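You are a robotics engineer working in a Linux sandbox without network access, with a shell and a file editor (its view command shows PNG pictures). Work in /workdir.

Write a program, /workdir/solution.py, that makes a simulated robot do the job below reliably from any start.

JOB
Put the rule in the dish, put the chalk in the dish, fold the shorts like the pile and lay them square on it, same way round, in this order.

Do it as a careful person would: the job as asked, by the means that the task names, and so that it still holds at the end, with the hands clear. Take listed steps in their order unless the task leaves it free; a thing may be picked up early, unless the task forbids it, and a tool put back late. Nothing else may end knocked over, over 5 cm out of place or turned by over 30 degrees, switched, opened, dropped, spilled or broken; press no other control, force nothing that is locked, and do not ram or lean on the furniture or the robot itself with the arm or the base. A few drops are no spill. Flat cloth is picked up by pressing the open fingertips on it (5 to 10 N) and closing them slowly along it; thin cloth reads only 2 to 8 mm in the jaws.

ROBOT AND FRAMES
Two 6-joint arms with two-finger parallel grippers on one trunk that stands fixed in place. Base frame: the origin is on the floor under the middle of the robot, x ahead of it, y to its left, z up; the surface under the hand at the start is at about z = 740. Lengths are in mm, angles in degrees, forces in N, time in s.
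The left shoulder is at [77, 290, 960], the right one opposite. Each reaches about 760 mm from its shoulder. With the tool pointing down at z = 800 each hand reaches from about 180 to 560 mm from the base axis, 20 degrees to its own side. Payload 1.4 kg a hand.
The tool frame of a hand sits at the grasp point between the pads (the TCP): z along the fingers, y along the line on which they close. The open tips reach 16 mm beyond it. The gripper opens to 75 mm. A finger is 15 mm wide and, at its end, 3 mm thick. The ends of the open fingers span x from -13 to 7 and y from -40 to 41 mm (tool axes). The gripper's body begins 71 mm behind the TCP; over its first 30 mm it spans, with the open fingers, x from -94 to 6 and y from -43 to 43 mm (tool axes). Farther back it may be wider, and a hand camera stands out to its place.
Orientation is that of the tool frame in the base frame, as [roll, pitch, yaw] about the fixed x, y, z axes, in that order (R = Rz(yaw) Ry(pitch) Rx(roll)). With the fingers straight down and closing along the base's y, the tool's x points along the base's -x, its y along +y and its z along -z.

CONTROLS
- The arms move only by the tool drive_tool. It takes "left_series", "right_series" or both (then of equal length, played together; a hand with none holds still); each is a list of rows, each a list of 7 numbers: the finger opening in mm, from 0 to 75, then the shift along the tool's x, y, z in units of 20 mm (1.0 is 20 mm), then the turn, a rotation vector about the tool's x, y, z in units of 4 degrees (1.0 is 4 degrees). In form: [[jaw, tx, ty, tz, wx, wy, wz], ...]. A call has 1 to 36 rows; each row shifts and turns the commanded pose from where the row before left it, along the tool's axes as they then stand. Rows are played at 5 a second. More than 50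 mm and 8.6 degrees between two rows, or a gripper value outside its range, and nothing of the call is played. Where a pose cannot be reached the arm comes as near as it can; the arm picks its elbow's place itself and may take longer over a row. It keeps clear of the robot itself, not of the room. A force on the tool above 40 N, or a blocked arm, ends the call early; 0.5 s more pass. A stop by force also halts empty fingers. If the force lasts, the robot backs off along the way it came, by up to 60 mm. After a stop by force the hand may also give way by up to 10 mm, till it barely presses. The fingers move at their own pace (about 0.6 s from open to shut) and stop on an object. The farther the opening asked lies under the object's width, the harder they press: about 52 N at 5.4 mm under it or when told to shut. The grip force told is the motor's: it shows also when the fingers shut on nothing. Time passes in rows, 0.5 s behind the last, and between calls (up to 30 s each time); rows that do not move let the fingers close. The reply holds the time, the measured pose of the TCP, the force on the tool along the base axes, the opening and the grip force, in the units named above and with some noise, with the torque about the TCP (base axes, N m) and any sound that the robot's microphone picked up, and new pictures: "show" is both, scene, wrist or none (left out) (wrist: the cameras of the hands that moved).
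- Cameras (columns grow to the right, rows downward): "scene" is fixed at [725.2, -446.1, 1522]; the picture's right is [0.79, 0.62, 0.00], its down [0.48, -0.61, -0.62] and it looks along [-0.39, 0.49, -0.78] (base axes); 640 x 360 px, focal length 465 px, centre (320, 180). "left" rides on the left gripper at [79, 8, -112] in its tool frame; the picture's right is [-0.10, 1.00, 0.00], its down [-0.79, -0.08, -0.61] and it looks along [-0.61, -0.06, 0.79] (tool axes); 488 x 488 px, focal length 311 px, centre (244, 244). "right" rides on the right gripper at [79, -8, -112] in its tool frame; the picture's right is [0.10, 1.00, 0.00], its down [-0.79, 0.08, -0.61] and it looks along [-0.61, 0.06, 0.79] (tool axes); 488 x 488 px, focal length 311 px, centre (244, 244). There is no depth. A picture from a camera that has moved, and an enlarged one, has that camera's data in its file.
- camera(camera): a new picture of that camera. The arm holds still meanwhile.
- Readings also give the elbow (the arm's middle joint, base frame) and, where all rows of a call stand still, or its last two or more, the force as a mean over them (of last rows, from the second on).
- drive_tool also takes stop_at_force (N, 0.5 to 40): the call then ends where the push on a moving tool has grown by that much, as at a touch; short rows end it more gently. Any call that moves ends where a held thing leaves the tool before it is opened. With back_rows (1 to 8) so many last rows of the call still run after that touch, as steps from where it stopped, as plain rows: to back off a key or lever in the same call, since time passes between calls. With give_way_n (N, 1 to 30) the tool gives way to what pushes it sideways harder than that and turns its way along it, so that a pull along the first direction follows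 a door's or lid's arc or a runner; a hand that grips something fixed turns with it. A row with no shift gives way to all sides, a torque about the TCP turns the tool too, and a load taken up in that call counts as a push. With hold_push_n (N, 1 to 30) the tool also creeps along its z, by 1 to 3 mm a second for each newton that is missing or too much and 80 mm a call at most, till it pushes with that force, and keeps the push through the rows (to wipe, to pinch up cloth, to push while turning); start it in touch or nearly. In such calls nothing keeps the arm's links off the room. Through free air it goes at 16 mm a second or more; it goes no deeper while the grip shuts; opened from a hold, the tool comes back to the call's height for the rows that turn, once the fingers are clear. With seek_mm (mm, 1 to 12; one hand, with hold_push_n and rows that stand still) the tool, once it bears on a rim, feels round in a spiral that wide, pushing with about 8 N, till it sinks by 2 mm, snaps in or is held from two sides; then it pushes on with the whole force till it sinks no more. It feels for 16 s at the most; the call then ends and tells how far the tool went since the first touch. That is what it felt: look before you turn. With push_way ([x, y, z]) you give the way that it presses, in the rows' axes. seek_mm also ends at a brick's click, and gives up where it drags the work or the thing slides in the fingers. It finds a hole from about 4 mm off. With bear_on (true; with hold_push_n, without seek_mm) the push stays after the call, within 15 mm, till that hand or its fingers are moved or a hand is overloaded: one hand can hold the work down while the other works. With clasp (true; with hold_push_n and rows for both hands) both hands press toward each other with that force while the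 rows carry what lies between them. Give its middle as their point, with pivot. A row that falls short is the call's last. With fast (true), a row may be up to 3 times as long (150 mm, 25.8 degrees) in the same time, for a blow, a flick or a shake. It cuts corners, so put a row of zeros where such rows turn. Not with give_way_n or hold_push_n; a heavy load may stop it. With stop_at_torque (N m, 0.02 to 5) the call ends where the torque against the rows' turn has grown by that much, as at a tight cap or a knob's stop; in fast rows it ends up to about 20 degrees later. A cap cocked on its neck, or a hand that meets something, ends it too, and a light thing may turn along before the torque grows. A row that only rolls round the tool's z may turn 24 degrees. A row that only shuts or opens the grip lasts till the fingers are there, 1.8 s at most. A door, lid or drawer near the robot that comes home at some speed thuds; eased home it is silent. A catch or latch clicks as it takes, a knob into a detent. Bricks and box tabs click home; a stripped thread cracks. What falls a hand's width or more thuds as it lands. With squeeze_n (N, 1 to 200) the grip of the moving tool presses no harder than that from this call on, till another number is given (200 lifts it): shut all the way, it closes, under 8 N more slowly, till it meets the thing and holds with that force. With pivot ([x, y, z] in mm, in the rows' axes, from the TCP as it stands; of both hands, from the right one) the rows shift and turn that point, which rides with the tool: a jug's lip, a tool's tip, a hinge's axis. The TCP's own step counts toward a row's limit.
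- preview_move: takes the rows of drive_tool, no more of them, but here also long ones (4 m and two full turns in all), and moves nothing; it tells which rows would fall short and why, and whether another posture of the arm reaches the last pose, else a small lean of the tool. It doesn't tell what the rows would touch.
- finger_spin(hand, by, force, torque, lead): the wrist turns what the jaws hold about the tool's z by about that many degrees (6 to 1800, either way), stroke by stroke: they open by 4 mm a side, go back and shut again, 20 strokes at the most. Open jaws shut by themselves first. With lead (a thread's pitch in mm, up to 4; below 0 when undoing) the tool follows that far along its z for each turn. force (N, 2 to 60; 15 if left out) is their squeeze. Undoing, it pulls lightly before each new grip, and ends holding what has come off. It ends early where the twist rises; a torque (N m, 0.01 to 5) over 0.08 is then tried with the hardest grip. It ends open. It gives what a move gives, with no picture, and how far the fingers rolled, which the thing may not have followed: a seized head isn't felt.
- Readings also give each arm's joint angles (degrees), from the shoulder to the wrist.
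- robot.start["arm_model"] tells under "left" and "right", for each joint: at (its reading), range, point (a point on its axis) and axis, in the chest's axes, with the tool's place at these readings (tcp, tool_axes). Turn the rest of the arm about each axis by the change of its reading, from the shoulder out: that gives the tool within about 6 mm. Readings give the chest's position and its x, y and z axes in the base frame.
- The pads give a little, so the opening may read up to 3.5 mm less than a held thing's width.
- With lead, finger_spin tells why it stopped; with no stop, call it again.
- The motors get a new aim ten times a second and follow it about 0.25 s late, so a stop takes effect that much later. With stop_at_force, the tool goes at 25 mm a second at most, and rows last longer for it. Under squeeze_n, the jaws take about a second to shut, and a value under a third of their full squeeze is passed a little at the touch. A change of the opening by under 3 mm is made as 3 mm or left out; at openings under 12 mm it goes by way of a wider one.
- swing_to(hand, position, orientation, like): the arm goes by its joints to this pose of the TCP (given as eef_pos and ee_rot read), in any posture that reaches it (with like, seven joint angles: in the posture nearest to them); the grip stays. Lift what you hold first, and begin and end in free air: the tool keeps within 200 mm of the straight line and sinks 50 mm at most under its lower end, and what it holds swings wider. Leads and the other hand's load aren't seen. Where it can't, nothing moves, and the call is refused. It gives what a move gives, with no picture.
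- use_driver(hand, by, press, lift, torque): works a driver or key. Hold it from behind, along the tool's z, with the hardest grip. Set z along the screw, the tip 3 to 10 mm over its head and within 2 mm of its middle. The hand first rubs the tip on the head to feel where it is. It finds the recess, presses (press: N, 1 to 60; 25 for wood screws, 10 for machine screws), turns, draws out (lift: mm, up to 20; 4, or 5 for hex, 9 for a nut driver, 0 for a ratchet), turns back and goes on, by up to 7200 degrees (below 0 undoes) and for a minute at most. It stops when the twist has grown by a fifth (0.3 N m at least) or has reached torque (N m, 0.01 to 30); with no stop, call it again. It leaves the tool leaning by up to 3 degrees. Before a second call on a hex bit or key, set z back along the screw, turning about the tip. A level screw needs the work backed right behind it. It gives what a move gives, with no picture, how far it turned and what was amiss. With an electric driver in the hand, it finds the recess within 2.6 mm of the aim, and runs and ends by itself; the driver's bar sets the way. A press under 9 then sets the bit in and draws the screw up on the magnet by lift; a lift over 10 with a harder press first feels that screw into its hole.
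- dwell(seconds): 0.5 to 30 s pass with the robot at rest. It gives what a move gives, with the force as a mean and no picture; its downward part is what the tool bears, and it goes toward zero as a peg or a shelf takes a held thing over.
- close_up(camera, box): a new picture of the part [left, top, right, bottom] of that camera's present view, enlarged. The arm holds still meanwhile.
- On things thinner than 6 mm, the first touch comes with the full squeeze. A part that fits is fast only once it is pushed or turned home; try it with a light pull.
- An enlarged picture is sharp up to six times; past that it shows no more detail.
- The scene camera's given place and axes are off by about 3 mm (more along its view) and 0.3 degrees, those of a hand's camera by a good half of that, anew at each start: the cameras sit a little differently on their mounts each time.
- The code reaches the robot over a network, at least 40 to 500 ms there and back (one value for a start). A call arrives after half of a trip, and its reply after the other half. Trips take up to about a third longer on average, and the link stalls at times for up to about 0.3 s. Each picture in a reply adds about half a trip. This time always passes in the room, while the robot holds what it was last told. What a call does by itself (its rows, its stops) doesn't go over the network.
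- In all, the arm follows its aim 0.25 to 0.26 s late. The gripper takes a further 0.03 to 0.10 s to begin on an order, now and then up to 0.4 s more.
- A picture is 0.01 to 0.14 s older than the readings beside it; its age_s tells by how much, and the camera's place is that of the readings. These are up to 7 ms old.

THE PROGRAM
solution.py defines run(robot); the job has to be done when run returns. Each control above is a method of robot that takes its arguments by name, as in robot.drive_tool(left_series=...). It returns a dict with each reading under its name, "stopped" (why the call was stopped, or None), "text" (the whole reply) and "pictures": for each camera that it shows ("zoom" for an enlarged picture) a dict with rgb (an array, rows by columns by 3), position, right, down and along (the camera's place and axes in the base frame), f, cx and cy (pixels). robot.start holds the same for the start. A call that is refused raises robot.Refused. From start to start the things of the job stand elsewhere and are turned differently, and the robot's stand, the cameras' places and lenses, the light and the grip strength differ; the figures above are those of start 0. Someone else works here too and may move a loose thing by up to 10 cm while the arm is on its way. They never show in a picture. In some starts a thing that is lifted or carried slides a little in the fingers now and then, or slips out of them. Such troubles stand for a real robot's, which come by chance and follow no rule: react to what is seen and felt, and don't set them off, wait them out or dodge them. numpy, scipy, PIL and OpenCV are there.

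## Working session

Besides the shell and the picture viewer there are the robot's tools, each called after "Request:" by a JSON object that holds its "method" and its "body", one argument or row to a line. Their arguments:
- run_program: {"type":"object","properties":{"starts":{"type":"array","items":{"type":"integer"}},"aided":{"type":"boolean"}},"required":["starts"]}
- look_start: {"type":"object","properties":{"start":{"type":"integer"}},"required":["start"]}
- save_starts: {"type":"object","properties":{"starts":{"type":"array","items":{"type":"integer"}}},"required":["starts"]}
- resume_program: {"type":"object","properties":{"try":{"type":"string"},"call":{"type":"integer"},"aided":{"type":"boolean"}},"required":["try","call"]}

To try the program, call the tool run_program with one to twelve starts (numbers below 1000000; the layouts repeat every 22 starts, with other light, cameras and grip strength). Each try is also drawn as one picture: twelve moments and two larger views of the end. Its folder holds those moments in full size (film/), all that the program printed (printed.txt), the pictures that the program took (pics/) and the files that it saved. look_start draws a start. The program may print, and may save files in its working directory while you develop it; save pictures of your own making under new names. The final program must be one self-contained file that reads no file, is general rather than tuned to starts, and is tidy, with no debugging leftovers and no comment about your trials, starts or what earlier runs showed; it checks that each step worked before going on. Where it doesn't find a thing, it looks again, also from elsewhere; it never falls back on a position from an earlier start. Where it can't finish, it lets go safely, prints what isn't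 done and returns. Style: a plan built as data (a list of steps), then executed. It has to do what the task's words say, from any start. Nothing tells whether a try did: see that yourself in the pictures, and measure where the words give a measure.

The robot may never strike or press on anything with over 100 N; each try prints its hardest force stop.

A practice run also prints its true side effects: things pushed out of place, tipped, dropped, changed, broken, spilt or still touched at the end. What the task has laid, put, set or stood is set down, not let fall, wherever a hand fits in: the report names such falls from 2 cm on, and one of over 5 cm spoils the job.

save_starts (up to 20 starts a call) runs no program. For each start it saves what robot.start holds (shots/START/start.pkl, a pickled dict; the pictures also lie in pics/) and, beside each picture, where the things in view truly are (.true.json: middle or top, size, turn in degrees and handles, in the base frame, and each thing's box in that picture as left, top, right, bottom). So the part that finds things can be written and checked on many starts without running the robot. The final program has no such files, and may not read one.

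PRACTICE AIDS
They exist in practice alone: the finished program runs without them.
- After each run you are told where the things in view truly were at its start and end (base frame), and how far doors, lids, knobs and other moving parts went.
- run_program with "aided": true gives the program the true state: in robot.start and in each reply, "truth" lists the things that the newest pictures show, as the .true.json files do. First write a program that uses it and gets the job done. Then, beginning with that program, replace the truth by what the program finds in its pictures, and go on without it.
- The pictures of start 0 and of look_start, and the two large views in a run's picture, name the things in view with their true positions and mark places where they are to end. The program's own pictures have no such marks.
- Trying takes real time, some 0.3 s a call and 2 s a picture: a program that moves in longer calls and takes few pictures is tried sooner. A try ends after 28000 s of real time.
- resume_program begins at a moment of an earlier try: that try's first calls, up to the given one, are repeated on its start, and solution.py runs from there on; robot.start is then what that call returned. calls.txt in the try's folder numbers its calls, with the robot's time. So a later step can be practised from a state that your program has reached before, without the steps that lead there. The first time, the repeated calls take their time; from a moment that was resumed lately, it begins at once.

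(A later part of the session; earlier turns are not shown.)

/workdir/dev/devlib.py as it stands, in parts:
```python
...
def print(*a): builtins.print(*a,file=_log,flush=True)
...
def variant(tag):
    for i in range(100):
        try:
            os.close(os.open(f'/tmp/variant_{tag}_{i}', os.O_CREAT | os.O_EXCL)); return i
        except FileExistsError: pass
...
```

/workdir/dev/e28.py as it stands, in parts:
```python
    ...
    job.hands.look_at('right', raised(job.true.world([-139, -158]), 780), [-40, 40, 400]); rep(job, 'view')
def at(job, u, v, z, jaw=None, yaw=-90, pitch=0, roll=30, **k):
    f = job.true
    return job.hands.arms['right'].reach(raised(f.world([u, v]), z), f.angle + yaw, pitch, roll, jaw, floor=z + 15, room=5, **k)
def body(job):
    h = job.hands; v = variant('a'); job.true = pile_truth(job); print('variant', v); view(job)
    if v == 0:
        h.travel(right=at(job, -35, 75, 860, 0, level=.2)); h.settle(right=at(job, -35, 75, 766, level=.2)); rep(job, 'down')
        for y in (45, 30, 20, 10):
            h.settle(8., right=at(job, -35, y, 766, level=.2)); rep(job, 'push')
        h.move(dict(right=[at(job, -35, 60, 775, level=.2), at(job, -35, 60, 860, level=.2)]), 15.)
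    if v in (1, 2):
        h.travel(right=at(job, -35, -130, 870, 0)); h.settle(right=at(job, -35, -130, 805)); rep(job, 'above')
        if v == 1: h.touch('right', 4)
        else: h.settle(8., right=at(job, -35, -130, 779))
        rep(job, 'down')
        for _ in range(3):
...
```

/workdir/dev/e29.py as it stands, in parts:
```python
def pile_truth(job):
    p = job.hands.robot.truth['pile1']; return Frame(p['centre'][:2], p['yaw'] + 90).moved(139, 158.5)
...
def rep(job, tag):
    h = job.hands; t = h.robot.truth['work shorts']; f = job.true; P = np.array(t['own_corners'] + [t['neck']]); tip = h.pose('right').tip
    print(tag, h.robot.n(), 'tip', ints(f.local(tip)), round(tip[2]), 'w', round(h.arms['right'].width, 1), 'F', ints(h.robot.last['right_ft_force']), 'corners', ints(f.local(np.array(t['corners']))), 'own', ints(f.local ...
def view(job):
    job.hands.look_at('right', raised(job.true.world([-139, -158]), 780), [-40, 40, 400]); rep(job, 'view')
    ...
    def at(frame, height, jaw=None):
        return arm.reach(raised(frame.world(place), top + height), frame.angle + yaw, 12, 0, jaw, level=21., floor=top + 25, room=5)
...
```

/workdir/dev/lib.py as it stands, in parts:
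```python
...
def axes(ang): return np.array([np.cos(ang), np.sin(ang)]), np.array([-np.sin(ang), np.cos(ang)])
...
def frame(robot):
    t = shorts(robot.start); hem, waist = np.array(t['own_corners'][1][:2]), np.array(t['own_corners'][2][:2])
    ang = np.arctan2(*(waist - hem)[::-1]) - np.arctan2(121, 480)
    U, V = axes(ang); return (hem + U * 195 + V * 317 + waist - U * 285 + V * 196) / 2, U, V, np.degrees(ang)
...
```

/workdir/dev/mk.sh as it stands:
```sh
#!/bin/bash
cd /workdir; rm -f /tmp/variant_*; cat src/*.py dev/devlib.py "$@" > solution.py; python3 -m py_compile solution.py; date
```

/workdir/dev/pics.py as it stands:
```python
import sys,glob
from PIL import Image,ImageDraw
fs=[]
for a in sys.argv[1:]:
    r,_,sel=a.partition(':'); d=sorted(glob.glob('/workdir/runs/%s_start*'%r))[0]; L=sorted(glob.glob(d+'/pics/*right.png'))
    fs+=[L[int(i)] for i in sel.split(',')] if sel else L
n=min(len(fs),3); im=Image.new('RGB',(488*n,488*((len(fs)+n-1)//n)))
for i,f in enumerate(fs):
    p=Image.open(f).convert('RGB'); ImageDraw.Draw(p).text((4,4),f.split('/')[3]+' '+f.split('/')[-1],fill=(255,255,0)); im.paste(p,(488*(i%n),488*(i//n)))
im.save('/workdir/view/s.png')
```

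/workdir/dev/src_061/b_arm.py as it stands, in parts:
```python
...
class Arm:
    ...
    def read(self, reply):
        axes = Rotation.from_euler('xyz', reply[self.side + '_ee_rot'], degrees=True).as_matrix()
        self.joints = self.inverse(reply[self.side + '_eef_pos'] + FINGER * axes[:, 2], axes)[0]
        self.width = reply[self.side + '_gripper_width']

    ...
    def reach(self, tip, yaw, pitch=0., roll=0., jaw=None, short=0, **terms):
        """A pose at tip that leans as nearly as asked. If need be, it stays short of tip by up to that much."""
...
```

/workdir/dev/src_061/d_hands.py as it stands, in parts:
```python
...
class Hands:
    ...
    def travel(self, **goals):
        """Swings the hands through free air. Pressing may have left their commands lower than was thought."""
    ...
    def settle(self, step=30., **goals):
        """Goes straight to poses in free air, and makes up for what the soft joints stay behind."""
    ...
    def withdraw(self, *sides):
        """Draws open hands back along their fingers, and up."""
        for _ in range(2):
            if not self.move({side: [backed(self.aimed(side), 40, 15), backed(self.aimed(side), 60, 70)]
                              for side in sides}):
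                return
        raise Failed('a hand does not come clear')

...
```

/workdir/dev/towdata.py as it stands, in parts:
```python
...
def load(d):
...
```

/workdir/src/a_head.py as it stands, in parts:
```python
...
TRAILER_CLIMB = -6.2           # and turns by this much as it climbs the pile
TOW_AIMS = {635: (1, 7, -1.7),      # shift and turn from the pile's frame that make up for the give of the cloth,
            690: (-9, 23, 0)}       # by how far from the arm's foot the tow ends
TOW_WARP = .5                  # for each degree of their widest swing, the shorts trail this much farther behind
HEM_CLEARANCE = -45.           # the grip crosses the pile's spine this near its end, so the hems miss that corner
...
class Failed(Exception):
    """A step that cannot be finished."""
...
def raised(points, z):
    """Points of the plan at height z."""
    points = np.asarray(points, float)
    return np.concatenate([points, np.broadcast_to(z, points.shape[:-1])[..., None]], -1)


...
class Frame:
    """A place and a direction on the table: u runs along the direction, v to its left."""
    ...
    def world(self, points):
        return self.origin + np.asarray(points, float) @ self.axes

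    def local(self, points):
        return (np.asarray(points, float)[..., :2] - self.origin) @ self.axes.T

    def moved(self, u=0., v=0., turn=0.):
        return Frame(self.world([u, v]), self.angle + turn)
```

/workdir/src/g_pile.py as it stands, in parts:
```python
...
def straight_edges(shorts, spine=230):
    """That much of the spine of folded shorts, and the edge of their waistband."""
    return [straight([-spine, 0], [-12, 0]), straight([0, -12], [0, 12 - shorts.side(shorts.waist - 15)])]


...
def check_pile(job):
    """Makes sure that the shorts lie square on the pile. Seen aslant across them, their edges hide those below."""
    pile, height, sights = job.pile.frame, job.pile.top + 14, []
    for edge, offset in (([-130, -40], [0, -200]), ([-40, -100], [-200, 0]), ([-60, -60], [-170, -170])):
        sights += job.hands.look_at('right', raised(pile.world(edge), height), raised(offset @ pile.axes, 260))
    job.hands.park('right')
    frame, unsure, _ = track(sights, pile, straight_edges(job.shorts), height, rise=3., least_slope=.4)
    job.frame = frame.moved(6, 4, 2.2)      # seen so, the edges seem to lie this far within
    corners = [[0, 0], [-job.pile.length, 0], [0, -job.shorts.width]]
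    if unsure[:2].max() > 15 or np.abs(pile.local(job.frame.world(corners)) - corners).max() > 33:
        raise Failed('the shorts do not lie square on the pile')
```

View /workdir/view/s.png

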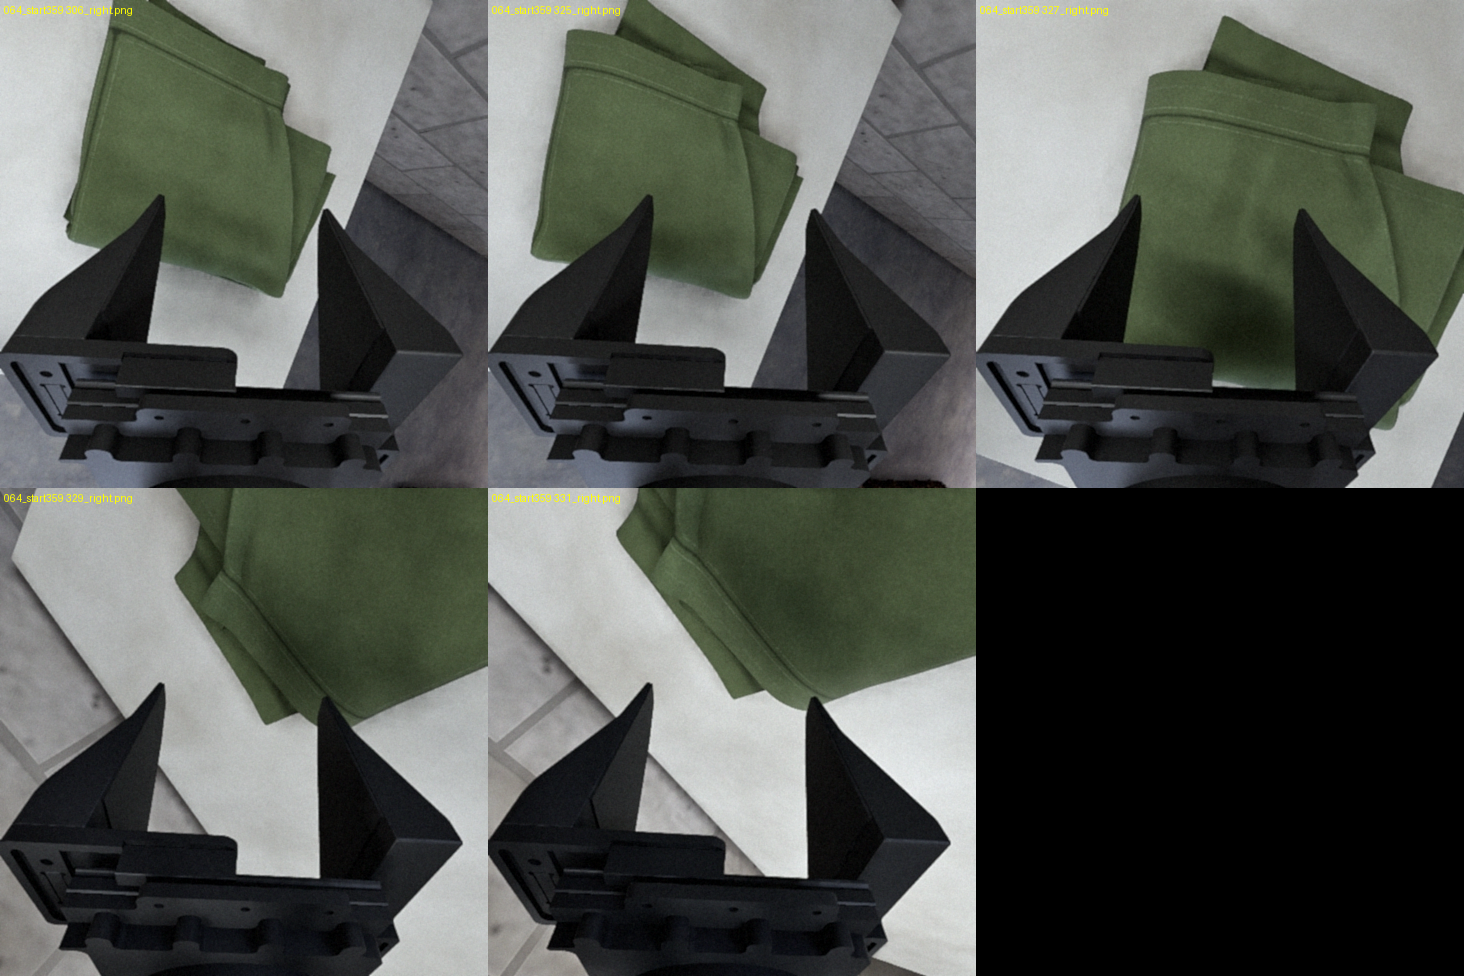

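```bash
cd /workdir && cut -c1-250 runs/059_start206/my.txt; python3 - <<'E'
s=open('dev/e29.py').read(); s=s[:s.index('def tug')]
s+='''def at(job, u, v, z, jaw=None, yaw=-90, pitch=0, roll=30, **k):
    f = job.pile.frame
    return job.hands.arms['right'].reach(raised(f.world([u, v]), z), f.angle + yaw, pitch, roll, jaw, floor=z + 15, room=5, **k)
def body(job):
    h = job.hands; v = variant('a'); job.true = pile_truth(job); print('variant', v); view(job)
    u, jaw, z, roll, ys = [(-75, 75, 766, 0, (40, 25, 15, 8)), (-60, 50, 770, 0, (40, 20, 5, -5, -15))][v]
    p = at(job, u, 75, 860, jaw, roll=roll, level=20.); print('axes', p.axes[:, 2])
    h.travel(right=p); h.settle(right=at(job, u, 75, z, roll=roll, level=20.)); rep(job, 'down')
    for y in ys:
        h.settle(8., right=at(job, u, y, z, roll=roll, level=20.)); rep(job, 'push')
    h.withdraw('right')
    view(job)
    try: check_pile(job)
    finally: print('seen', job.pile.frame.local(job.frame.origin), job.frame.angle - job.pile.frame.angle)
'''
open('dev/e31.py','w').write(s)
E
dev/mk.sh dev/e31.py
```

```text
resumed from /workdir/runs/057_start206/state_3811.pkl
variant 0
view 233 tip [-213, -120] 1017 w 75 F [-2, 6, -4] corners [[-260, -297], [-65, -318], [-20, 13], [-280, -15]] own [[-84, -279], [-65, -318], [4, -189], [-9, -167], [-18, 7]] z [773, 764, 777, 793, 777] top 804.0 pile [0. 0.]
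down 235 tip [-35, 72] 765 w 0 F [0, 0, 1] corners [[-260, -297], [-65, -318], [-20, 13], [-280, -15]] own [[-84, -279], [-65, -318], [4, -189], [-9, -167], [-18, 7]] z [773, 764, 777, 793, 777] top 804.0 pile [0. 0.]
push 237 tip [-36, 43] 763 w 0 F [4, -3, -2] corners [[-260, -297], [-65, -318], [-23, 11], [-280, -15]] own [[-84, -279], [-65, -318], [4, -189], [-9, -167], [-20, 5]] z [773, 764, 778, 793, 782] top 804.0 pile [0. 0.]
push 238 tip [-35, 29] 766 w 0 F [-5, 4, 2] corners [[-260, -298], [-65, -318], [-20, 3], [-280, -15]] own [[-84, -279], [-65, -318], [3, -189], [-9, -167], [-20, 3]] z [773, 764, 778, 793, 784] top 804.0 pile [0. 0.]
push 239 tip [-34, 20] 766 w 0 F [-5, 5, 1] corners [[-260, -298], [-65, -318], [-21, -2], [-280, -15]] own [[-84, -279], [-65, -318], [3, -190], [-10, -168], [-21, -2]] z [773, 764, 777, 793, 786] top 804.0 pile [0. 0.]
push 240 tip [-34, 9] 767 w 0 F [-6, 5, 2] corners [[-260, -298], [-65, -318], [-19, -6], [-280, -15]] own [[-84, -279], [-65, -318], [3, -190], [-10, -168], [-22, -10]] z [773, 764, 777, 793, 790] top 805.0 pile [0. 0.]
view 243 tip [-211, -117] 1014 w 75 F [0, 1, -3] corners [[-260, -298], [-65, -318], [-23, 3], [-280, -15]] own [[-84, -279], [-65, -318], [3, -190], [-9, -168], [-23, 3]] z [773, 764, 777, 793, 781] top 804.0 pile [0. 0.]
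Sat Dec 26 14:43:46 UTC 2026
```

Request:
{"method": "resume_program", "body": {
  "try": "062_start359",
  "call": 263,
  "aided": true
}}

```text
start 359: the program ran to its end; ended at 475 s after 26 calls; force stops 0; side effects: none; picture: runs/065_start359/film.png
truly, at the start (base frame, mm): rule middle [422.0, 62.0, 751.0], turned -83.0 degrees; crew dish top [242.0, 111.0, 744.0], turned -93.0 degrees; chalk middle [566.0, 84.0, 751.0], turned 22.0 degrees; work shorts middle [418.0, -310.0, 743.0], its own corners (two of the hem, then the upper outer ends) [[209.0, 27.0, 746.0], [153.0, -605.0, 746.0], [641.0, -529.0, 747.0], [675.0, -137.0, 751.0]], the middle of its top edge [659.0, -331.0, 742.0], 100% lying open; dish middle [242.0, 111.0, 754.0], turned -93.0 degrees
truly, at the end (base frame, mm): rule middle [250.0, 88.0, 755.0], turned -3.0 degrees; crew dish top [242.0, 111.0, 744.0], turned -93.0 degrees; chalk middle [276.0, 141.0, 755.0], turned -3.0 degrees; work shorts middle [434.0, -791.0, 781.0], its own corners (two of the hem, then the upper outer ends) [[507.0, -954.0, 774.0], [538.0, -942.0, 772.0], [592.0, -804.0, 774.0], [583.0, -836.0, 787.0]], the middle of its top edge [555.0, -642.0, 773.0], 31% lying open; dish middle [242.0, 111.0, 754.0], turned -93.0 degrees; folded shorts middle [456.0, -824.0, 764.0], turned -87.0 degrees; folded shorts middle [438.0, -825.0, 748.0], turned -90.0 degrees
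```

```bash
cd /workdir; cut -c1-260 runs/065_start359/my.txt; python3 dev/pics.py 065:0,1,2
```

```text
resumed from /workdir/runs/062_start359/state_4296.pkl
variant 0
view 265 tip [-218, -85] 1007 w 74.9 F [2, -5, 1] corners [[-282, -277], [-63, -281], [-28, 27], [-282, -8]] own [[-95, -291], [-63, -281], [-2, -147], [-14, -178], [-28, 18]] z [774, 772, 774, 787, 783] top 801.0 pile [0. 0.]
axes [ 0.  -0.3 -1. ]
down 269 tip [-74, 78] 766 w 74.9 F [-5, 3, -1] corners [[-282, -277], [-63, -281], [-28, 27], [-282, -8]] own [[-95, -291], [-63, -281], [-2, -147], [-14, -178], [-28, 18]] z [774, 772, 774, 787, 783] top 801.0 pile [0. 0.]
push 270 tip [-72, 46] 768 w 74.9 F [-8, 5, 1] corners [[-282, -277], [-63, -281], [-28, 27], [-282, -8]] own [[-95, -291], [-63, -281], [-2, -147], [-14, -178], [-28, 18]] z [774, 772, 774, 787, 783] top 801.0 pile [0. 0.]
push 273 tip [-72, 27] 770 w 74.9 F [-9, 5, 0] corners [[-282, -277], [-63, -281], [-28, 27], [-282, -8]] own [[-95, -291], [-63, -281], [-2, -147], [-14, -178], [-28, 17]] z [774, 772, 774, 787, 779] top 801.0 pile [0. 0.]
push 276 tip [-78, 23] 762 w 74.9 F [10, -5, 0] corners [[-282, -277], [-63, -281], [-28, 22], [-282, -8]] own [[-95, -291], [-63, -281], [-2, -147], [-14, -178], [-29, 13]] z [774, 772, 774, 787, 765] top 801.0 pile [0. 0.]
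push 279 tip [-72, 11] 770 w 74.9 F [-8, 5, 0] corners [[-282, -277], [-63, -281], [-32, 26], [-282, -8]] own [[-95, -291], [-63, -281], [-2, -146], [-13, -177], [-32, 17]] z [774, 772, 774, 787, 772] top 801.0 pile [0. 0.]
view 282 tip [-192, -70] 1010 w 74.9 F [3, -7, 2] corners [[-282, -277], [-63, -281], [-31, 26], [-282, -8]] own [[-95, -291], [-63, -281], [-2, -146], [-13, -177], [-31, 18]] z [774, 772, 774, 787, 773] top 801.0 pile [0. 0.]
   track 289 F(586.4 -653.3 3.0) -> F(556.5 -641.8 7.0) sd [2.2 2.  0.6] z 782.4 truth [[-87, -304], [-55, -296], [15, -165], [3, -196], [-2, 0]]
seen [-23.5  17.5] 6.174046437106903
```

View /workdir/view/s.png

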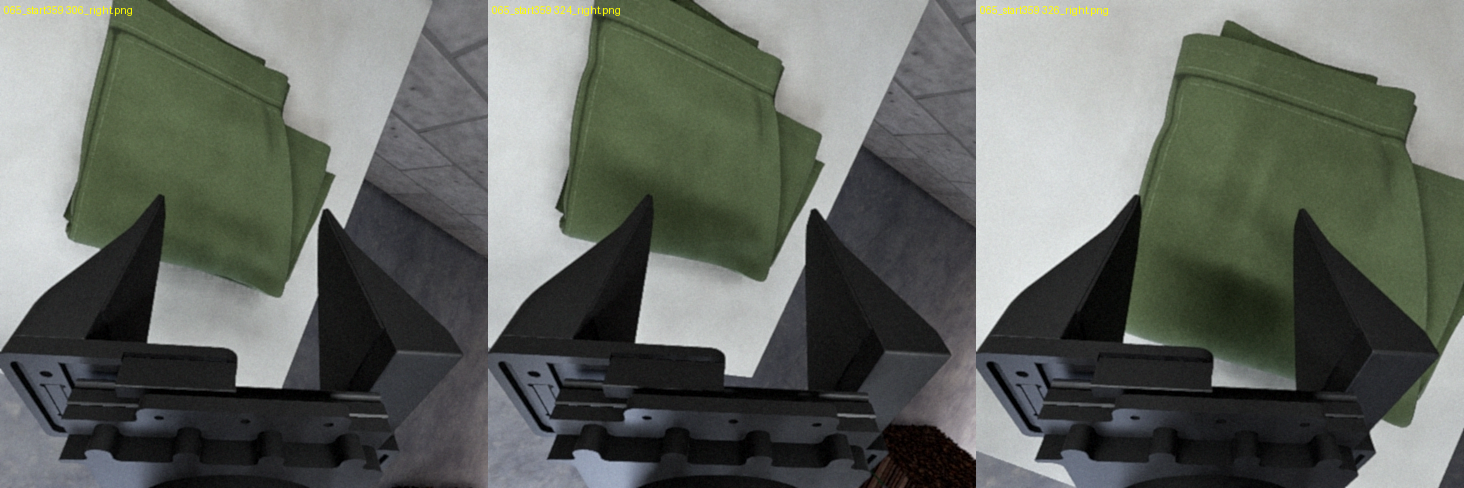

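```bash
cd /workdir && python3 - <<'E'
p='src/a_head.py'; s=open(p).read()
old=s[s.index("TOW_AIMS = "):s.index("TOW_WARP = ")]
new="""TOW_AIMS = {635: (1, 7, -1.5),      # shift and turn from the pile's frame that make up for the give of the cloth,
            690: (-3, 13, -1.2)}    # by how far from the arm's foot the tow ends
"""
open(p,'w').write(s.replace(old,new))
p='src/g_pile.py'; s=open(p).read()
old=s[s.index("    job.frame = frame.moved(6, 4, 2.2)"):s.index("        raise Failed('the shorts do not lie square on the pile')")]
new="""    job.frame = frame.moved(6, 4, 1.5)      # seen so, the edges seem to lie this far within
    spine, waistband = (pile.local(job.frame.world(points)) for points, _ in straight_edges(job.shorts))
    overhang = np.r_[spine[:, 1], waistband[:, 0]]
    if unsure[:2].max() > 15 or overhang.min() < -29 or overhang.max() > 19:
"""
open(p,'w').write(s.replace(old,new))
E
cat src/*.py > solution.py; python3 dev/lint.py solution.py | grep -v "unused local"; grep -n "def straight" -A8 solution.py; sed -n '/^def check_pile/,/^$/p' solution.py; sed -n '/^def check_dish/,/^$/p' solution.py
cat > dev/t89.py <<'E'
exec(open('/workdir/dev/off.py').read())
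import re
R=pickle.load(open('/workdir/dev/t84.pkl','rb'))
for r in R:
    txt=open('/workdir/runs/%s/my.txt'%r['run']).read(); m=re.search(r'seen \[(.*?)\] (\S+) pile est \[(.*?)\] (\S+)',txt)
    if int(r['run'][:3])<57: continue
    f=Frame(np.array(m[1].split(),float),float(m[2])-.7); o=np.r_[f.world([[-230,0],[-12,0]])[:,1],f.world([[0,-12],[0,-185]])[:,0]]
    sp=r['C'][np.argmax(r['C']@[-1,1])]; w=r['C'][np.argmax(r['C']@[1,1])]
    print(r['run'],o.round(),'FLAG' if o.min()<-29 or o.max()>19 else '','| true',sp[1].round(),w[::-1].round(),r['P'][2:4,0].max().round())
E
python3 dev/t89.py
```

```text
unused globals {'run'}
unused methods []
unused attrs set()
long [] 1295
502:def straight(first, last):
503-    """The points of a straight edge and its normals, which point to its left."""
504-    points = np.linspace(first, last, int(norm(np.subtract(last, first)) / 2) + 2)
505-    return points, np.tile(Frame(first, heading(points[1] - points[0])).v, (len(points), 1))
506-
507-
508-def track(sights, frame, edges, z, doubt=2.5, rise=1., least_slope=-3., first_gate=40., trust=(40., 40., 10.)):
509-    """Moves a frame till its edges (points, normals) lie on the rims of cloth that the sights show.
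510-
--
1102:def straight_edges(shorts, spine=230):
1103-    """That much of the spine of folded shorts, and the edge of their waistband."""
1104-    return [straight([-spine, 0], [-12, 0]), straight([0, -12], [0, 12 - shorts.side(shorts.waist - 15)])]
1105-
1106-
1107-def measure_pile(job):
1108-    """Finds the pile: where its top pair lies, which way round, and how long it is folded."""
1109-    hands, height, sights = job.hands, TABLE + 24, []
1110-
def check_pile(job):
    """Makes sure that the shorts lie square on the pile. Seen aslant across them, their edges hide those below."""
    pile, height, sights = job.pile.frame, job.pile.top + 14, []
    for edge, offset in (([-130, -40], [0, -200]), ([-40, -100], [-200, 0]), ([-60, -60], [-170, -170])):
        sights += job.hands.look_at('right', raised(pile.world(edge), height), raised(offset @ pile.axes, 260))
    job.hands.park('right')
    frame, unsure, _ = track(sights, pile, straight_edges(job.shorts), height, rise=3., least_slope=.4)
    job.frame = frame.moved(6, 4, 1.5)      # seen so, the edges seem to lie this far within
    spine, waistband = (pile.local(job.frame.world(points)) for points, _ in straight_edges(job.shorts))
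    overhang = np.r_[spine[:, 1], waistband[:, 0]]
    if unsure[:2].max() > 15 or overhang.min() < -29 or overhang.max() > 19:
        raise Failed('the shorts do not lie square on the pile')

def check_dish(job):
    """Makes sure that what was put in the dish still lies there."""
    find(job, DISH, *job.in_dish)
    job.hands.park('left')
    for thing in job.in_dish:
        if corners_in_dish(job, thing) is None:
            raise Failed(f'the {thing.name} is no longer in the dish')

057_start199 [-18.  -4. -16.  -5.]  | true -15.0 [ -4. -17.] -3.0
057_start202 [-11.  -5.  -5.  -0.]  | true -9.0 [-6. -1.] 4.0
057_start203 [ -0. -18.   7.  -7.]  | true 10.0 [-13.   1.] 2.0
057_start205 [ -9. -19.  11.   4.]  | true -6.0 [-20.  12.] 2.0
057_start206 [-12.  10. -15.   3.]  | true -15.0 [ 13. -20.] 5.0
057_start209 [-14. -13.   2.   3.]  | true -19.0 [-15.   3.] 3.0
057_start210 [-17. -13.  -4.  -1.]  | true -18.0 [-15.  -7.] -2.0
057_start211 [-15.  -1. -10.   0.]  | true -18.0 [ -0. -11.] 6.0
057_start212 [-15.  -3.  -7.   2.]  | true -14.0 [-1. -8.] 5.0
057_start216 [-13.  -9.  -7.  -4.]  | true -9.0 [-10.  -5.] 0.0
057_start217 [-8. -5.  0.  3.]  | true -14.0 [-6. -1.] -0.0
057_start218 [-15.  -1.  -8.   3.]  | true -8.0 [ 1. -7.] 4.0
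062_start332 [-7. -3. -3.  1.]  | true -4.0 [-3. -3.] -1.0
062_start333 [-6. -8. -7. -8.]  | true -7.0 [-7. -3.] -9.0
062_start335 [ 2.  8. -4.  1.]  | true 8.0 [ 5. -3.] -3.0
062_start337 [ -4.  17. -14.   3.]  | true -5.0 [ 18. -17.] -0.0
062_start340 [-4.  4. -7. -1.]  | true -13.0 [ 2. -7.] -0.0
062_start341 [-10. -12.  -1.  -2.]  | true -10.0 [-11.  -2.] -1.0
062_start344 [-8. -1. -8. -2.]  | true -4.0 [-1. -9.] -1.0
062_start351 [-10.  -2.  -7.  -0.]  | true -8.0 [1. 1.] 6.0
062_start355 [-9. -7. -4. -3.]  | true 4.0 [-7.  1.] -2.0
062_start357 [ -3.   1. -10.  -7.]  | true -3.0 [  2. -11.] -10.0
062_start359 [ -5.  22. -24.  -3.] FLAG | true -8.0 [ 27. -28.] -2.0
062_start362 [-7. -5. -9. -8.]  | true -6.0 [-6. -7.] -7.0
```

```bash
cd /workdir && sed -n '80,200p' src/a_head.py; cat src/c_vision.py
```

```text
def tool_axes(yaw, pitch=0., roll=0.):
    """Fingers down and closing across yaw; pitch leans the tips along yaw, roll to its left."""
    angles = np.stack(np.broadcast_arrays(yaw, roll, np.negative(pitch)), -1)
    return Rotation.from_euler('ZXY', angles, degrees=True).as_matrix() @ np.diag([-1., 1., -1.])


def backed(pose, back=0., up=0., jaw=None):
    """A pose drawn back along the fingers and raised."""
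    return Pose(pose.tip - back * pose.axes[:, 2] + up * UP, pose.axes, jaw)


def shifted(pose, shift, up=0.):
    """A pose moved along the table and raised."""
    return pose._replace(tip=pose.tip + raised(shift, up))


def chain(screws, amounts):
    """The rigid motion (turn, shift) of a chain of joints, and where its screws then lie."""
    turn, shift, moved = np.eye(3), np.zeros(3), []
    for screw, amount in zip(screws, amounts):
        axis, slide = screw[:3], screw[3:]
        moved.append(np.r_[turn @ axis, turn @ slide + np.cross(shift, turn @ axis)])
        step = Rotation.from_rotvec(axis * amount).as_matrix()
        shift = shift + turn @ ((np.eye(3) - step) @ np.cross(axis, slide) if axis.any() else slide * amount)
        turn = turn @ step
    return turn, shift, np.array(moved)


def free_screws(centre):
    """Three slides and three turns about a point."""
    return np.block([[np.zeros((3, 3)), np.eye(3)], [np.eye(3), np.cross(centre, np.eye(3))]])


class Frame:
    """A place and a direction on the table: u runs along the direction, v to its left."""

    def __init__(self, origin, angle):
        self.origin, self.angle = np.array(origin, float), float(angle)
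        self.u = np.array([np.cos(np.radians(angle)), np.sin(np.radians(angle))])
        self.v = np.array([-self.u[1], self.u[0]])
        self.axes = np.array([self.u, self.v])

    def world(self, points):
        return self.origin + np.asarray(points, float) @ self.axes

    def local(self, points):
        return (np.asarray(points, float)[..., :2] - self.origin) @ self.axes.T

    def moved(self, u=0., v=0., turn=0.):
        return Frame(self.world([u, v]), self.angle + turn)


# ---------------------------------------------------------------- pictures

Rim = namedtuple('Rim', 'points normals slopes blur')


class FixedCamera:
    """The scene camera: its error is a small shift and turn."""

    spread = np.r_[[3.] * 3, np.radians([.3] * 3)]
    jitter = spread / 100

    def __init__(self):
        self.error = np.zeros(6)

    def camera_chain(self, place):
        return free_screws(place), np.zeros(6)


class Sight:
    """A picture, sorted into cloth, bare table and bright colours, with its camera's true place."""

    def __init__(self, picture, holder, balls):
        self.holder, self.slack = holder, np.zeros(6)
        self.focal, self.centre = picture['f'], np.array([picture['cx'], picture['cy']])
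        self.read_place = np.array(picture['position'])
        self.read_axes = np.c_[picture['right'], picture['down'], picture['along']]
        screws, self.sag = holder.camera_chain(self.read_place)
        self.screws = np.r_[screws, free_screws(self.read_place)]
        self.correct()

        image = cv2.GaussianBlur(picture['rgb'].astype(np.float32), (0, 0), .9)
        pale = image.min(-1)
        white = np.median(image[pale >= np.percentile(pale, 94)], axis=0)
        if white.min() < .8 * white.max():
            white = np.full(3, 210, np.float32)
        self.hue, self.saturation, self.value = cv2.split(cv2.cvtColor(image / white, cv2.COLOR_RGB2HSV))
        self.cloth = self.coloured(CLOTH_HUES, .16, .08) & (self.saturation < .7)
        robot = np.zeros(pale.shape, np.uint8)
        for (right, down, depth), radius in zip((balls[:, :3] - self.read_place) @ self.read_axes, balls[:, 3]):
            if depth > radius:
                middle = self.centre + self.focal * np.array([right, down]) / depth
                cv2.circle(robot, middle.astype(int).tolist(), int(self.focal * radius / depth), 1, -1)
        self.bare = (self.saturation < .2) & (self.value > .36) & ~self.coloured(CLOTH_HUES, .06) & (robot == 0)

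    def correct(self):
        turn, shift, _ = chain(self.screws, np.r_[self.holder.error + self.sag, self.slack])
        self.place, self.axes = turn @ self.read_place + shift, turn @ self.read_axes

    def coloured(self, hues, saturation, value=.15):
        mask = (self.hue >= hues[0]) & (self.hue < hues[1]) & (self.saturation > saturation) & (self.value > value)
        return cv2.morphologyEx(mask.astype(np.uint8), cv2.MORPH_OPEN, np.ones((3, 3))) > 0

    def mask(self, thing):
        """The pixels of a thing. The rule is glossy: a pale patch amid the dish is a glare on it."""
        mask = self.coloured(thing.hues, .42, thing.dimmest)
        if thing == RULE:
            amid = binary_fill_holes(self.coloured((0, RULE.hues[1]), .42))
            mask |= amid & (self.value > .7) & (self.saturation <= .42) & ((self.hue > 36) | (self.saturation < .2))
        return cv2.morphologyEx(mask.astype(np.uint8), cv2.MORPH_CLOSE, np.ones((5, 5))) > 0

    def ground(self, pixels, z):
        """Where the rays through these pixels meet the level z."""
        rays = raised((pixels + .5 - self.centre) / self.focal, 1.) @ self.axes.T
        return self.place[:2] + rays[..., :2] * (z - self.place[2]) / np.minimum(rays[..., 2:], -.01)

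    def pixels(self, points):
        seen = (points - self.place) @ self.axes
        return self.centre - .5 + self.focal * seen[..., :2] / np.maximum(seen[..., 2:], 1.)

    @staticmethod
    def at(mask, pixels):
        column, row = np.moveaxis(np.round(pixels).astype(int), -1, 0)
        inside = (row >= 0) & (row < mask.shape[0]) & (column >= 0) & (column < mask.shape[1])
        return inside & mask[row * inside, column * inside]

    def rim(self, z, doubt=2.5, radius=3.):
        """Where cloth borders on the bare table, for rounded edges at height z, give or take doubt."""
        pixels, outward = [np.zeros((0, 2))], [np.zeros((0, 2))]
        for contour in cv2.findContours(self.cloth.astype(np.uint8), cv2.RETR_LIST, cv2.CHAIN_APPROX_NONE)[0]:
            if len(contour) > 60:
                line = gaussian_filter1d(contour[:, 0].astype(float), 2.5, axis=0, mode='wrap')
                normal = (np.roll(line, -2, 0) - np.roll(line, 2, 0))[:, ::-1] * [-1, 1]
                normal /= norm(normal)[:, None] + 1e-9
                clear = self.at(self.bare, line + 4 * normal) | self.at(self.bare, line + 7 * normal)
                pixels.append((line + .5 * normal)[clear][::3])
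                outward.append(normal[clear][::3])
        pixels, outward = np.vstack(pixels), np.vstack(outward)
        points = self.ground(pixels, z)
        normals = (self.ground(pixels + outward[:, ::-1] * [-1, 1], z) - points)[:, ::-1] * [-1, 1]
        normals /= norm(normals)[:, None] + 1e-9
        grain = ((self.ground(pixels + outward, z) - points) * normals).sum(1)
        normals *= np.sign(grain)[:, None]
        slopes = ((points - self.place[:2]) * normals).sum(1) / (self.place[2] - z)
        points = points - normals * (radius * (np.hypot(1, slopes) - 1))[:, None]
        blur = np.sqrt(1 + (.6 * grain) ** 2 + (doubt * slopes) ** 2)
        good = (np.abs(slopes) < 2.5) & (np.abs(grain) < 6)
        return Rim(points[good], normals[good], slopes[good], blur[good])

    def box(self, thing, z=TABLE):
        """The frame of a thing that stands at height z, if the picture shows all of it."""
        contours = cv2.findContours(self.mask(thing).astype(np.uint8), cv2.RETR_EXTERNAL, cv2.CHAIN_APPROX_SIMPLE)[0]
        parts = sorted(contours, key=cv2.contourArea, reverse=True)[:3]
        for contour in parts + [np.vstack(parts[:count]) for count in range(2, len(parts) + 1)]:
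            hull = cv2.convexHull(contour)[:, 0]
            low, high = (self.ground(hull, level).astype(np.float32) for level in (z, z + thing.height))
            area, shared = cv2.intersectConvexConvex(low, high)
            if area > 0:
                middle, (length, width), angle = cv2.minAreaRect(shared)
                if length < width:
                    length, width, angle = width, length, angle + 90
                frame = Frame(middle, wrap(angle, 180))
                if shared[:, 0, 0].min() < PLATE[0] - 10 and .75 * thing.length < length < thing.length:
                    frame, length = frame.moved(u=(length - thing.length) / 2), thing.length    # end under the plate
                if (-14 < length - thing.length < 10 and abs(width - thing.width) < 9
                        and (WORKSPACE[0] < middle).all() and (middle < WORKSPACE[1]).all()):
                    return frame
        return None

    def shows(self, thing, frame):
        """Whether the thing's colour is seen along much of the place where it is thought to lie."""
        line = frame.world(np.linspace([-thing.length / 2, 0], [thing.length / 2, 0], 20))
        return self.at(self.mask(thing), self.pixels(raised(line, TABLE + thing.height * .7))).mean() > .55

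    def agrees(self, thing, frame):
        """Whether the picture shows no bare table where the thing is thought to stand, and it nowhere else."""
        half = np.array([thing.length, thing.width]) / 2
        inner = frame.world(np.mgrid[-1:1:15j, -1:1:15j].reshape(2, -1).T * (half - 8))
        pixels = np.argwhere(self.mask(thing))[::7, ::-1]
        beyond = np.min([(np.abs(frame.local(self.ground(pixels, z))) - half).max(1)
                         for z in (TABLE, TABLE + thing.height / 2, TABLE + thing.height)], axis=0)
        bare = self.at(self.bare & ~self.mask(RULE), self.pixels(raised(inner, TABLE + thing.height)))
        return len(pixels) > 50 and ((beyond > 9) & (beyond < 120)).mean() < .02 and bare.mean() < .03


def pairs(rim, points, normals, gate):
    """For each point of a rim, the nearest given point that faces the same way, and whether it is near."""
    distance, nearest = cKDTree(np.c_[points, normals * gate * 1.5]).query(np.c_[rim.points, rim.normals * gate * 1.5])
    return nearest, distance < gate + 6


def calibrate(sights, within=None, gates=(50, 40, 30, 20, 12, 8, 5, 5)):
    """Finds the errors of arms and scene camera that make all sights agree on the cloth's outline."""
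    holders = list(dict.fromkeys(sight.holder for sight in sights))
    parts = [holder.error for holder in holders] + [sight.slack for sight in sights]
    spread = np.concatenate([holder.spread for holder in holders] + [sight.holder.jitter for sight in sights])
    columns = np.split(np.arange(len(spread)), np.cumsum([len(part) for part in parts])[:-1])
    for gate in gates:
        views = []
        for index, sight in enumerate(sights):
            rim = sight.rim(TABLE + 4)
            if within is not None:
                rim = Rim(*(part[within(rim.points)] for part in rim))
            if len(rim.points) > 10:
                plane = raised(rim.normals, rim.slopes)
                own = np.r_[columns[holders.index(sight.holder)], columns[len(holders) + index]]
                effects = np.zeros((len(plane), len(spread)))
                effects[:, own] = np.c_[np.cross(raised(rim.points, TABLE + 4), plane), plane] @ sight.screws.T
                views.append((rim, effects))
        matrix, pull = np.diag(spread ** -2), -np.concatenate(parts) / spread ** 2
        for index, (rim, effects) in enumerate(views):
            for other, other_effects in views[:index]:
                nearest, near = pairs(rim, other.points, other.normals, gate)
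                misses = ((rim.points - other.points[nearest]) * rim.normals).sum(1)
                noise = rim.blur ** 2 + other.blur[nearest] ** 2
                weights = near / (noise + misses ** 2 * noise / (noise + gate ** 2 / 9)) / (3 * len(views))
                rows = effects - other_effects[nearest]
                matrix += rows.T @ (rows * weights[:, None])
                pull -= rows.T @ (misses * weights)
        change = np.linalg.solve(matrix, pull)
        for part, own in zip(parts, columns):
            part += change[own]
        for sight in sights:
            sight.correct()


def patches(sights, z=TABLE + 4, cell=2.):
    """The outlines of the patches of cloth that the sights show at height z, the largest first."""
    plan = np.stack(np.meshgrid(*(np.arange(low, high, cell) for low, high in WORKSPACE.T)), -1)
    points, votes = raised(plan, z), 0.
    for sight in sights:
        pixels = sight.pixels(points)
        sharpness = (sight.focal * (sight.place[2] - z) / norm(points - sight.place) ** 2) ** 2
        votes += sharpness * (sight.at(sight.cloth, pixels) * 1. - sight.at(sight.bare, pixels))
    mask = cv2.morphologyEx((votes > 0).astype(np.uint8), cv2.MORPH_OPEN, np.ones((5, 5)))
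    contours = sorted(cv2.findContours(mask, cv2.RETR_EXTERNAL, cv2.CHAIN_APPROX_NONE)[0], key=cv2.contourArea)
    return [WORKSPACE[0] + cell * gaussian_filter1d(contour[:, 0].astype(float), 1.5, axis=0, mode='wrap')
            for contour in contours[::-1] if cv2.contourArea(contour) * cell ** 2 > 15000]


def outward(outline):
    """The outward normals of a closed outline."""
    normals = (np.roll(outline, -3, 0) - np.roll(outline, 3, 0))[:, ::-1] * [-1, 1]
    return normals / norm(normals)[:, None] * np.sign((normals * (outline - outline.mean(0))).sum())


def straight(first, last):
    """The points of a straight edge and its normals, which point to its left."""
    points = np.linspace(first, last, int(norm(np.subtract(last, first)) / 2) + 2)
    return points, np.tile(Frame(first, heading(points[1] - points[0])).v, (len(points), 1))


def track(sights, frame, edges, z, doubt=2.5, rise=1., least_slope=-3., first_gate=40., trust=(40., 40., 10.)):
    """Moves a frame till its edges (points, normals) lie on the rims of cloth that the sights show.

    The edges lie at height z, all of them give or take rise, each one give or take doubt.
    trust is how far the frame's u, v and angle may be off beforehand.
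    Returns the frame, how unsure these three still are, and the edges' height.
    """
    points, normals = (np.vstack(part) for part in zip(*edges))
    rim = Rim(*(np.concatenate(part) for part in zip(*(sight.rim(z, doubt) for sight in sights))))
    rim = Rim(*(part[rim.slopes > least_slope] for part in rim))
    moved, prior = np.zeros(4), np.diag(np.r_[trust, rise] ** -2.)
    for gate in np.geomspace(first_gate, 5, 9):
        seen = rim._replace(points=frame.local(rim.points - moved[3] * rim.slopes[:, None] * rim.normals),
                            normals=rim.normals @ frame.axes.T)
        nearest, near = pairs(seen, points, normals, gate)
        on, facing = points[nearest], normals[nearest]
        misses = ((seen.points - on) * facing).sum(1)
        weights = near / (rim.blur ** 2 + misses ** 2 * rim.blur ** 2 / (rim.blur ** 2 + gate ** 2 / 9)) / 10
        rows = np.c_[facing, np.radians(on[:, 0] * facing[:, 1] - on[:, 1] * facing[:, 0]), rim.slopes]
        unsure = np.linalg.inv(prior + rows.T @ (rows * weights[:, None]))
        change = unsure @ (rows.T @ (misses * weights) - prior @ moved)
        frame, moved = frame.moved(*change[:3]), moved + change
    return frame, np.sqrt(np.diag(unsure))[:3], z + moved[3]


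class Shorts:
    """The shape of shorts that lie open, in a frame at the crotch with u toward the waist."""

    def __init__(self, outline):
        tree, middle = cKDTree(outline), outline.mean(0)

        def lopsided(guess):
            frame = Frame(middle, guess[0]).moved(v=guess[1])
            return np.minimum(tree.query(frame.world(frame.local(outline[::4]) * [1, -1]))[0], 20).mean()

        first = min(((angle, 0.) for angle in range(-90, 90, 3)), key=lopsided)
        fit = minimize(lopsided, first, method='Nelder-Mead', options=dict(initial_simplex=first + 3 * np.eye(3, 2)))
        frame = Frame(middle, fit.x[0]).moved(v=fit.x[1])
        local = frame.local(outline)
        self.frame = frame.moved(u=local[np.abs(local[:, 1]) < 4, 0].min())
        self.points = self.frame.local(outline)
        self.normals = outward(self.points)
        self.waist = np.median(self.points[(self.normals[:, 0] > .9) & (np.abs(self.points[:, 1]) < 150), 0])
        self.width = np.abs(self.points[:, 1]).max()
        seam = self.points[(self.normals[:, 1] > .6) & (self.points[:, 1] > self.width / 2)]
        self.seam = seam[np.argsort(seam[:, 0])]
        self.hem = self.seam[0, 0]
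        self.lie_open = fit.fun < 6 and self.hem < -80 and abs(self.frame.angle) < 35

    def side(self, u):
        """How far the left side seam lies from the middle line."""
        return np.interp(u, *self.seam.T)

    def right_half(self):
        keep = self.points[:, 1] < -110
        return self.points[keep], self.normals[keep]
```

```bash
cd /workdir && cat src/e_things.py
```

```text
# ---------------------------------------------------------------- looking the table over

class Job:
    """The hands, and what is known of the table."""

    def __init__(self, robot):
        self.hands = Hands(robot)
        self.places = {}      # last seen frame of each small thing
        self.in_dish = []     # those that have been put in the dish
        self.shorts = None    # their shape
        self.frame = None     # where they lie
        self.grips = {}       # where the hands are to take them
        self.pile = None


def look_at_corners(hands, outline, inset=110):
    sights = []
    for side, sign in zip(SIDES, (1, -1)):
        for ahead in (-1, 1):
            corner = raised(outline[(outline @ [ahead, sign]).argmax()], TABLE)
            sights += hands.look_at(side, corner, [-inset * ahead, -inset * sign, 330])
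        hands.park(side)
    return sights


def survey(job):
    """Looks the table over from many postures, which also tells how far the arms' readings are off."""
    hands = job.hands
    hands.park(*SIDES)
    sights = hands.look('scene', *SIDES)
    for side in SIDES:
        for view in SURVEY[side]:
            hands.travel(**{side: Pose(np.array(view[:3]), tool_axes(*view[3:]), 75)})
            sights += hands.look(side)
        hands.park(side)
    calibrate(sights)
    for inset in (110, 200):
        outline = next(iter(patches(sights)), None)
        if outline is None:
            raise Failed('no cloth is to be seen')
        sights += look_at_corners(hands, outline, inset)
        tree = cKDTree(patches(sights)[0])
        calibrate(sights, lambda points: tree.query(points)[0] < 15, (12, 8, 5, 5))
        job.shorts = Shorts(patches(sights)[0])
        if job.shorts.lie_open:
            job.frame = job.shorts.frame
            for thing in (RULE, CHALK, DISH):
                job.places[thing] = spot(sights, thing)
            return
    raise Failed('the shorts do not lie open and flat with their legs toward the robot')


# ---------------------------------------------------------------- rule and chalk

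Hold = namedtuple('Hold', 'pitch along')


def spot(sights, thing, z=TABLE):
    """Where the nearest of the sights that show a thing whole has it, or None."""
    seen = [(norm(raised(frame.origin, z) - sight.place) / sight.focal, frame)
            for sight in sights for frame in [sight.box(thing, z)] if frame]
    return min(seen, key=lambda pair: pair[0])[1] if seen else None


def find(job, *things):
    """Looks for things with the empty left hand where they were last seen, then with the scene camera too all over."""
    found = {}
    for thing in things:
        last = job.places[thing]
        targets = [(last.origin, [])] if last else []
        targets += [((x, y), ['scene']) for y in (200, -50) for x in (330, 600)]
        views = list(product(targets, ([-80, 0, 330], [60, -130, 330])))
        while thing not in found:
            if not views:
                raise Failed(f'the {thing.name} is not to be seen')
            (target, cameras), offset = views.pop(0)
            sights = job.hands.look_at('left', raised(target, TABLE), offset) + job.hands.look(*cameras)
            found.update({other: frame for other in things for frame in [spot(sights, other)] if frame})
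    job.places.update(found)


def corners_in_dish(job, thing):
    """A thing's corners in the frame of the dish, or None if it does not lie within it."""
    corners = np.array([[1, 1], [1, -1], [-1, 1], [-1, -1]]) * [thing.length / 2, thing.width / 2]
    corners = job.places[DISH].local(job.places[thing].world(corners))
    return corners if (np.abs(corners) < [DISH.length / 2 + 5, DISH.width / 2 + 3]).all() else None


def grasp(arm, frame, z, alongs=(0,), pitch=0.):
    """The least leaning pose whose fingers close across frame, and how it holds what lies there."""
    choices = []
    for way in (frame, frame.moved(turn=180)):
        for along in alongs:
            tip = raised(way.world([along, 0]), z)
            lean = arm.lean(tip, way.angle, pitch, level=3., floor=z + 20)
            if lean:
                pose = Pose(tip, tool_axes(way.angle, *lean), None)
                twist = np.degrees(arm.solve(tip, pose.axes)[0][5])
                cost = (lean[0] - pitch) ** 2 + 3 * lean[1] ** 2 + 2 * along ** 2 + (twist / 8) ** 2
                choices.append((cost, pose, Hold(lean[0], along)))
    if not choices:
        raise Failed(f'the left hand cannot reach {frame.origin.round()}')
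    return min(choices, key=lambda choice: choice[0])[1:]


def pick_up(job, thing):
    """Closes in on a thing under the hand's eye and lifts it. Tells how it is held, or None."""
    hands, arm = job.hands, job.hands.arms['left']
    alongs = np.linspace(-1, 1, 7) * (thing.length / 2 - 12)
    floor = TABLE + (0 if corners_in_dish(job, thing) is None else DISH_FLOOR)
    for _ in range(4):
        aimed = job.places[thing]
        pose, hold = grasp(arm, aimed, floor + GRIP_HEIGHT, alongs)
        tilt = abs(pose.axes[2, 1])
        hands.travel(left=backed(pose, 60, 60, 75))
        hands.move(dict(left=[backed(pose, 20, 20 + 40 * tilt)]), rest=2)
        sight = hands.look('left')[0]
        job.places[thing] = sight.box(thing, floor) or aimed
        if norm(job.places[thing].origin - aimed.origin) < 12:
            break
    if not sight.shows(thing, job.places[thing]):
        return None
    opening = thing.width + 28 - 12 * tilt
    pose = Pose(pose.tip + raised(job.places[thing].origin - aimed.origin, 0), pose.axes, opening)
    hands.settle(left=backed(pose, 0, 24 + tilt * opening / 2, opening))
    if not hands.move(dict(left=[backed(pose, 0, tilt * opening / 3)]), 10., stop_at_force=25):
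        hands.grip('left', 0, 7, squeeze_n=30)
        lifted = backed(hands.aimed('left'), 0, CARRY_HEIGHT)
        if -5 < arm.width - thing.width < 10 and not hands.move(dict(left=[lifted]), 15.) and hands.holds('left', 10):
            return hold
    return None


def lower_into_dish(job, thing, side, hold):
    """Carries the held thing low over the table and lowers it lengthwise into one side of the dish."""
    hands, arm = job.hands, job.hands.arms['left']
    start = hands.aimed('left')
    for _ in range(3):
        dish = job.places[DISH]
        outward_by = np.clip(PLATE[0] + DISH.length / 2 - dish.origin[0], 0, (DISH.length - thing.length) / 2 - 10)
        place = dish.moved(outward_by, side * DISH.width / 5.2)
        pose, placing = grasp(arm, place, TABLE + DISH_FLOOR + GRIP_HEIGHT, [hold.along], hold.pitch)
        dip = abs(np.sin(np.radians(hold.pitch - placing.pitch))) * (thing.length / 2 + abs(hold.along))
        stopped = hands.move(dict(left=[backed(pose, 0, CARRY_HEIGHT + dip)]), 22., by_joints=True, rest=2)
        if stopped or not hands.holds('left', 10):
            return
        if hands.look('left')[0].agrees(DISH, dish):
            job.places[thing] = place
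            hands.settle(12., left=backed(pose, 0, 14 + dip))
            if dip > 4:
                # Held lightly, a slanting thing swivels flat in the fingers as its low end meets the dish.
                hands.move(dict(left=[backed(pose, 0, 3)]), 6., squeeze_n=6)
            return
        if hands.move(dict(left=[start]), 22., by_joints=True):
            return
        watched = hands.look_at('right', raised(dish.origin, TABLE), [40, -280, 330]) + hands.look('scene', 'left')
        job.places[DISH] = spot(watched, DISH) or dish
        hands.park('right')


def put_in_dish(job, thing, leave_room):
    """Puts a thing in the dish, clear of what is there. With leave_room, it has to end in one half of it."""
    hands = job.hands
    for _ in range(7):
        find(job, DISH, thing, *job.in_dish)
        corners = corners_in_dish(job, thing)
        if corners is not None and (not leave_room or np.abs(corners[:, 1].mean()) > np.ptp(corners[:, 1]) / 2):
            job.in_dish.append(thing)
            return
        taken = sum(job.places[DISH].local(job.places[other].origin)[1] for other in job.in_dish)
        hold = pick_up(job, thing)
        if hold:
            lower_into_dish(job, thing, -1 if taken >= 0 else 1, hold)
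        if hands.holds('left', 10):
            hands.touch('left', 4)
        hands.grip('left', max(hands.jaws['left'], thing.width + 12))
        hands.withdraw('left')
    raise Failed(f'the {thing.name} does not get into the dish')


def check_dish(job):
    """Makes sure that what was put in the dish still lies there."""
    find(job, DISH, *job.in_dish)
    job.hands.park('left')
    for thing in job.in_dish:
        if corners_in_dish(job, thing) is None:
            raise Failed(f'the {thing.name} is no longer in the dish')
```

```bash
cd /workdir && cat src/*.py > solution.py && cp -r src dev/src_066 && md5sum solution.py
```

```text
7364ee4ceb8e394c8ca042e7ae11adb1  solution.py
```

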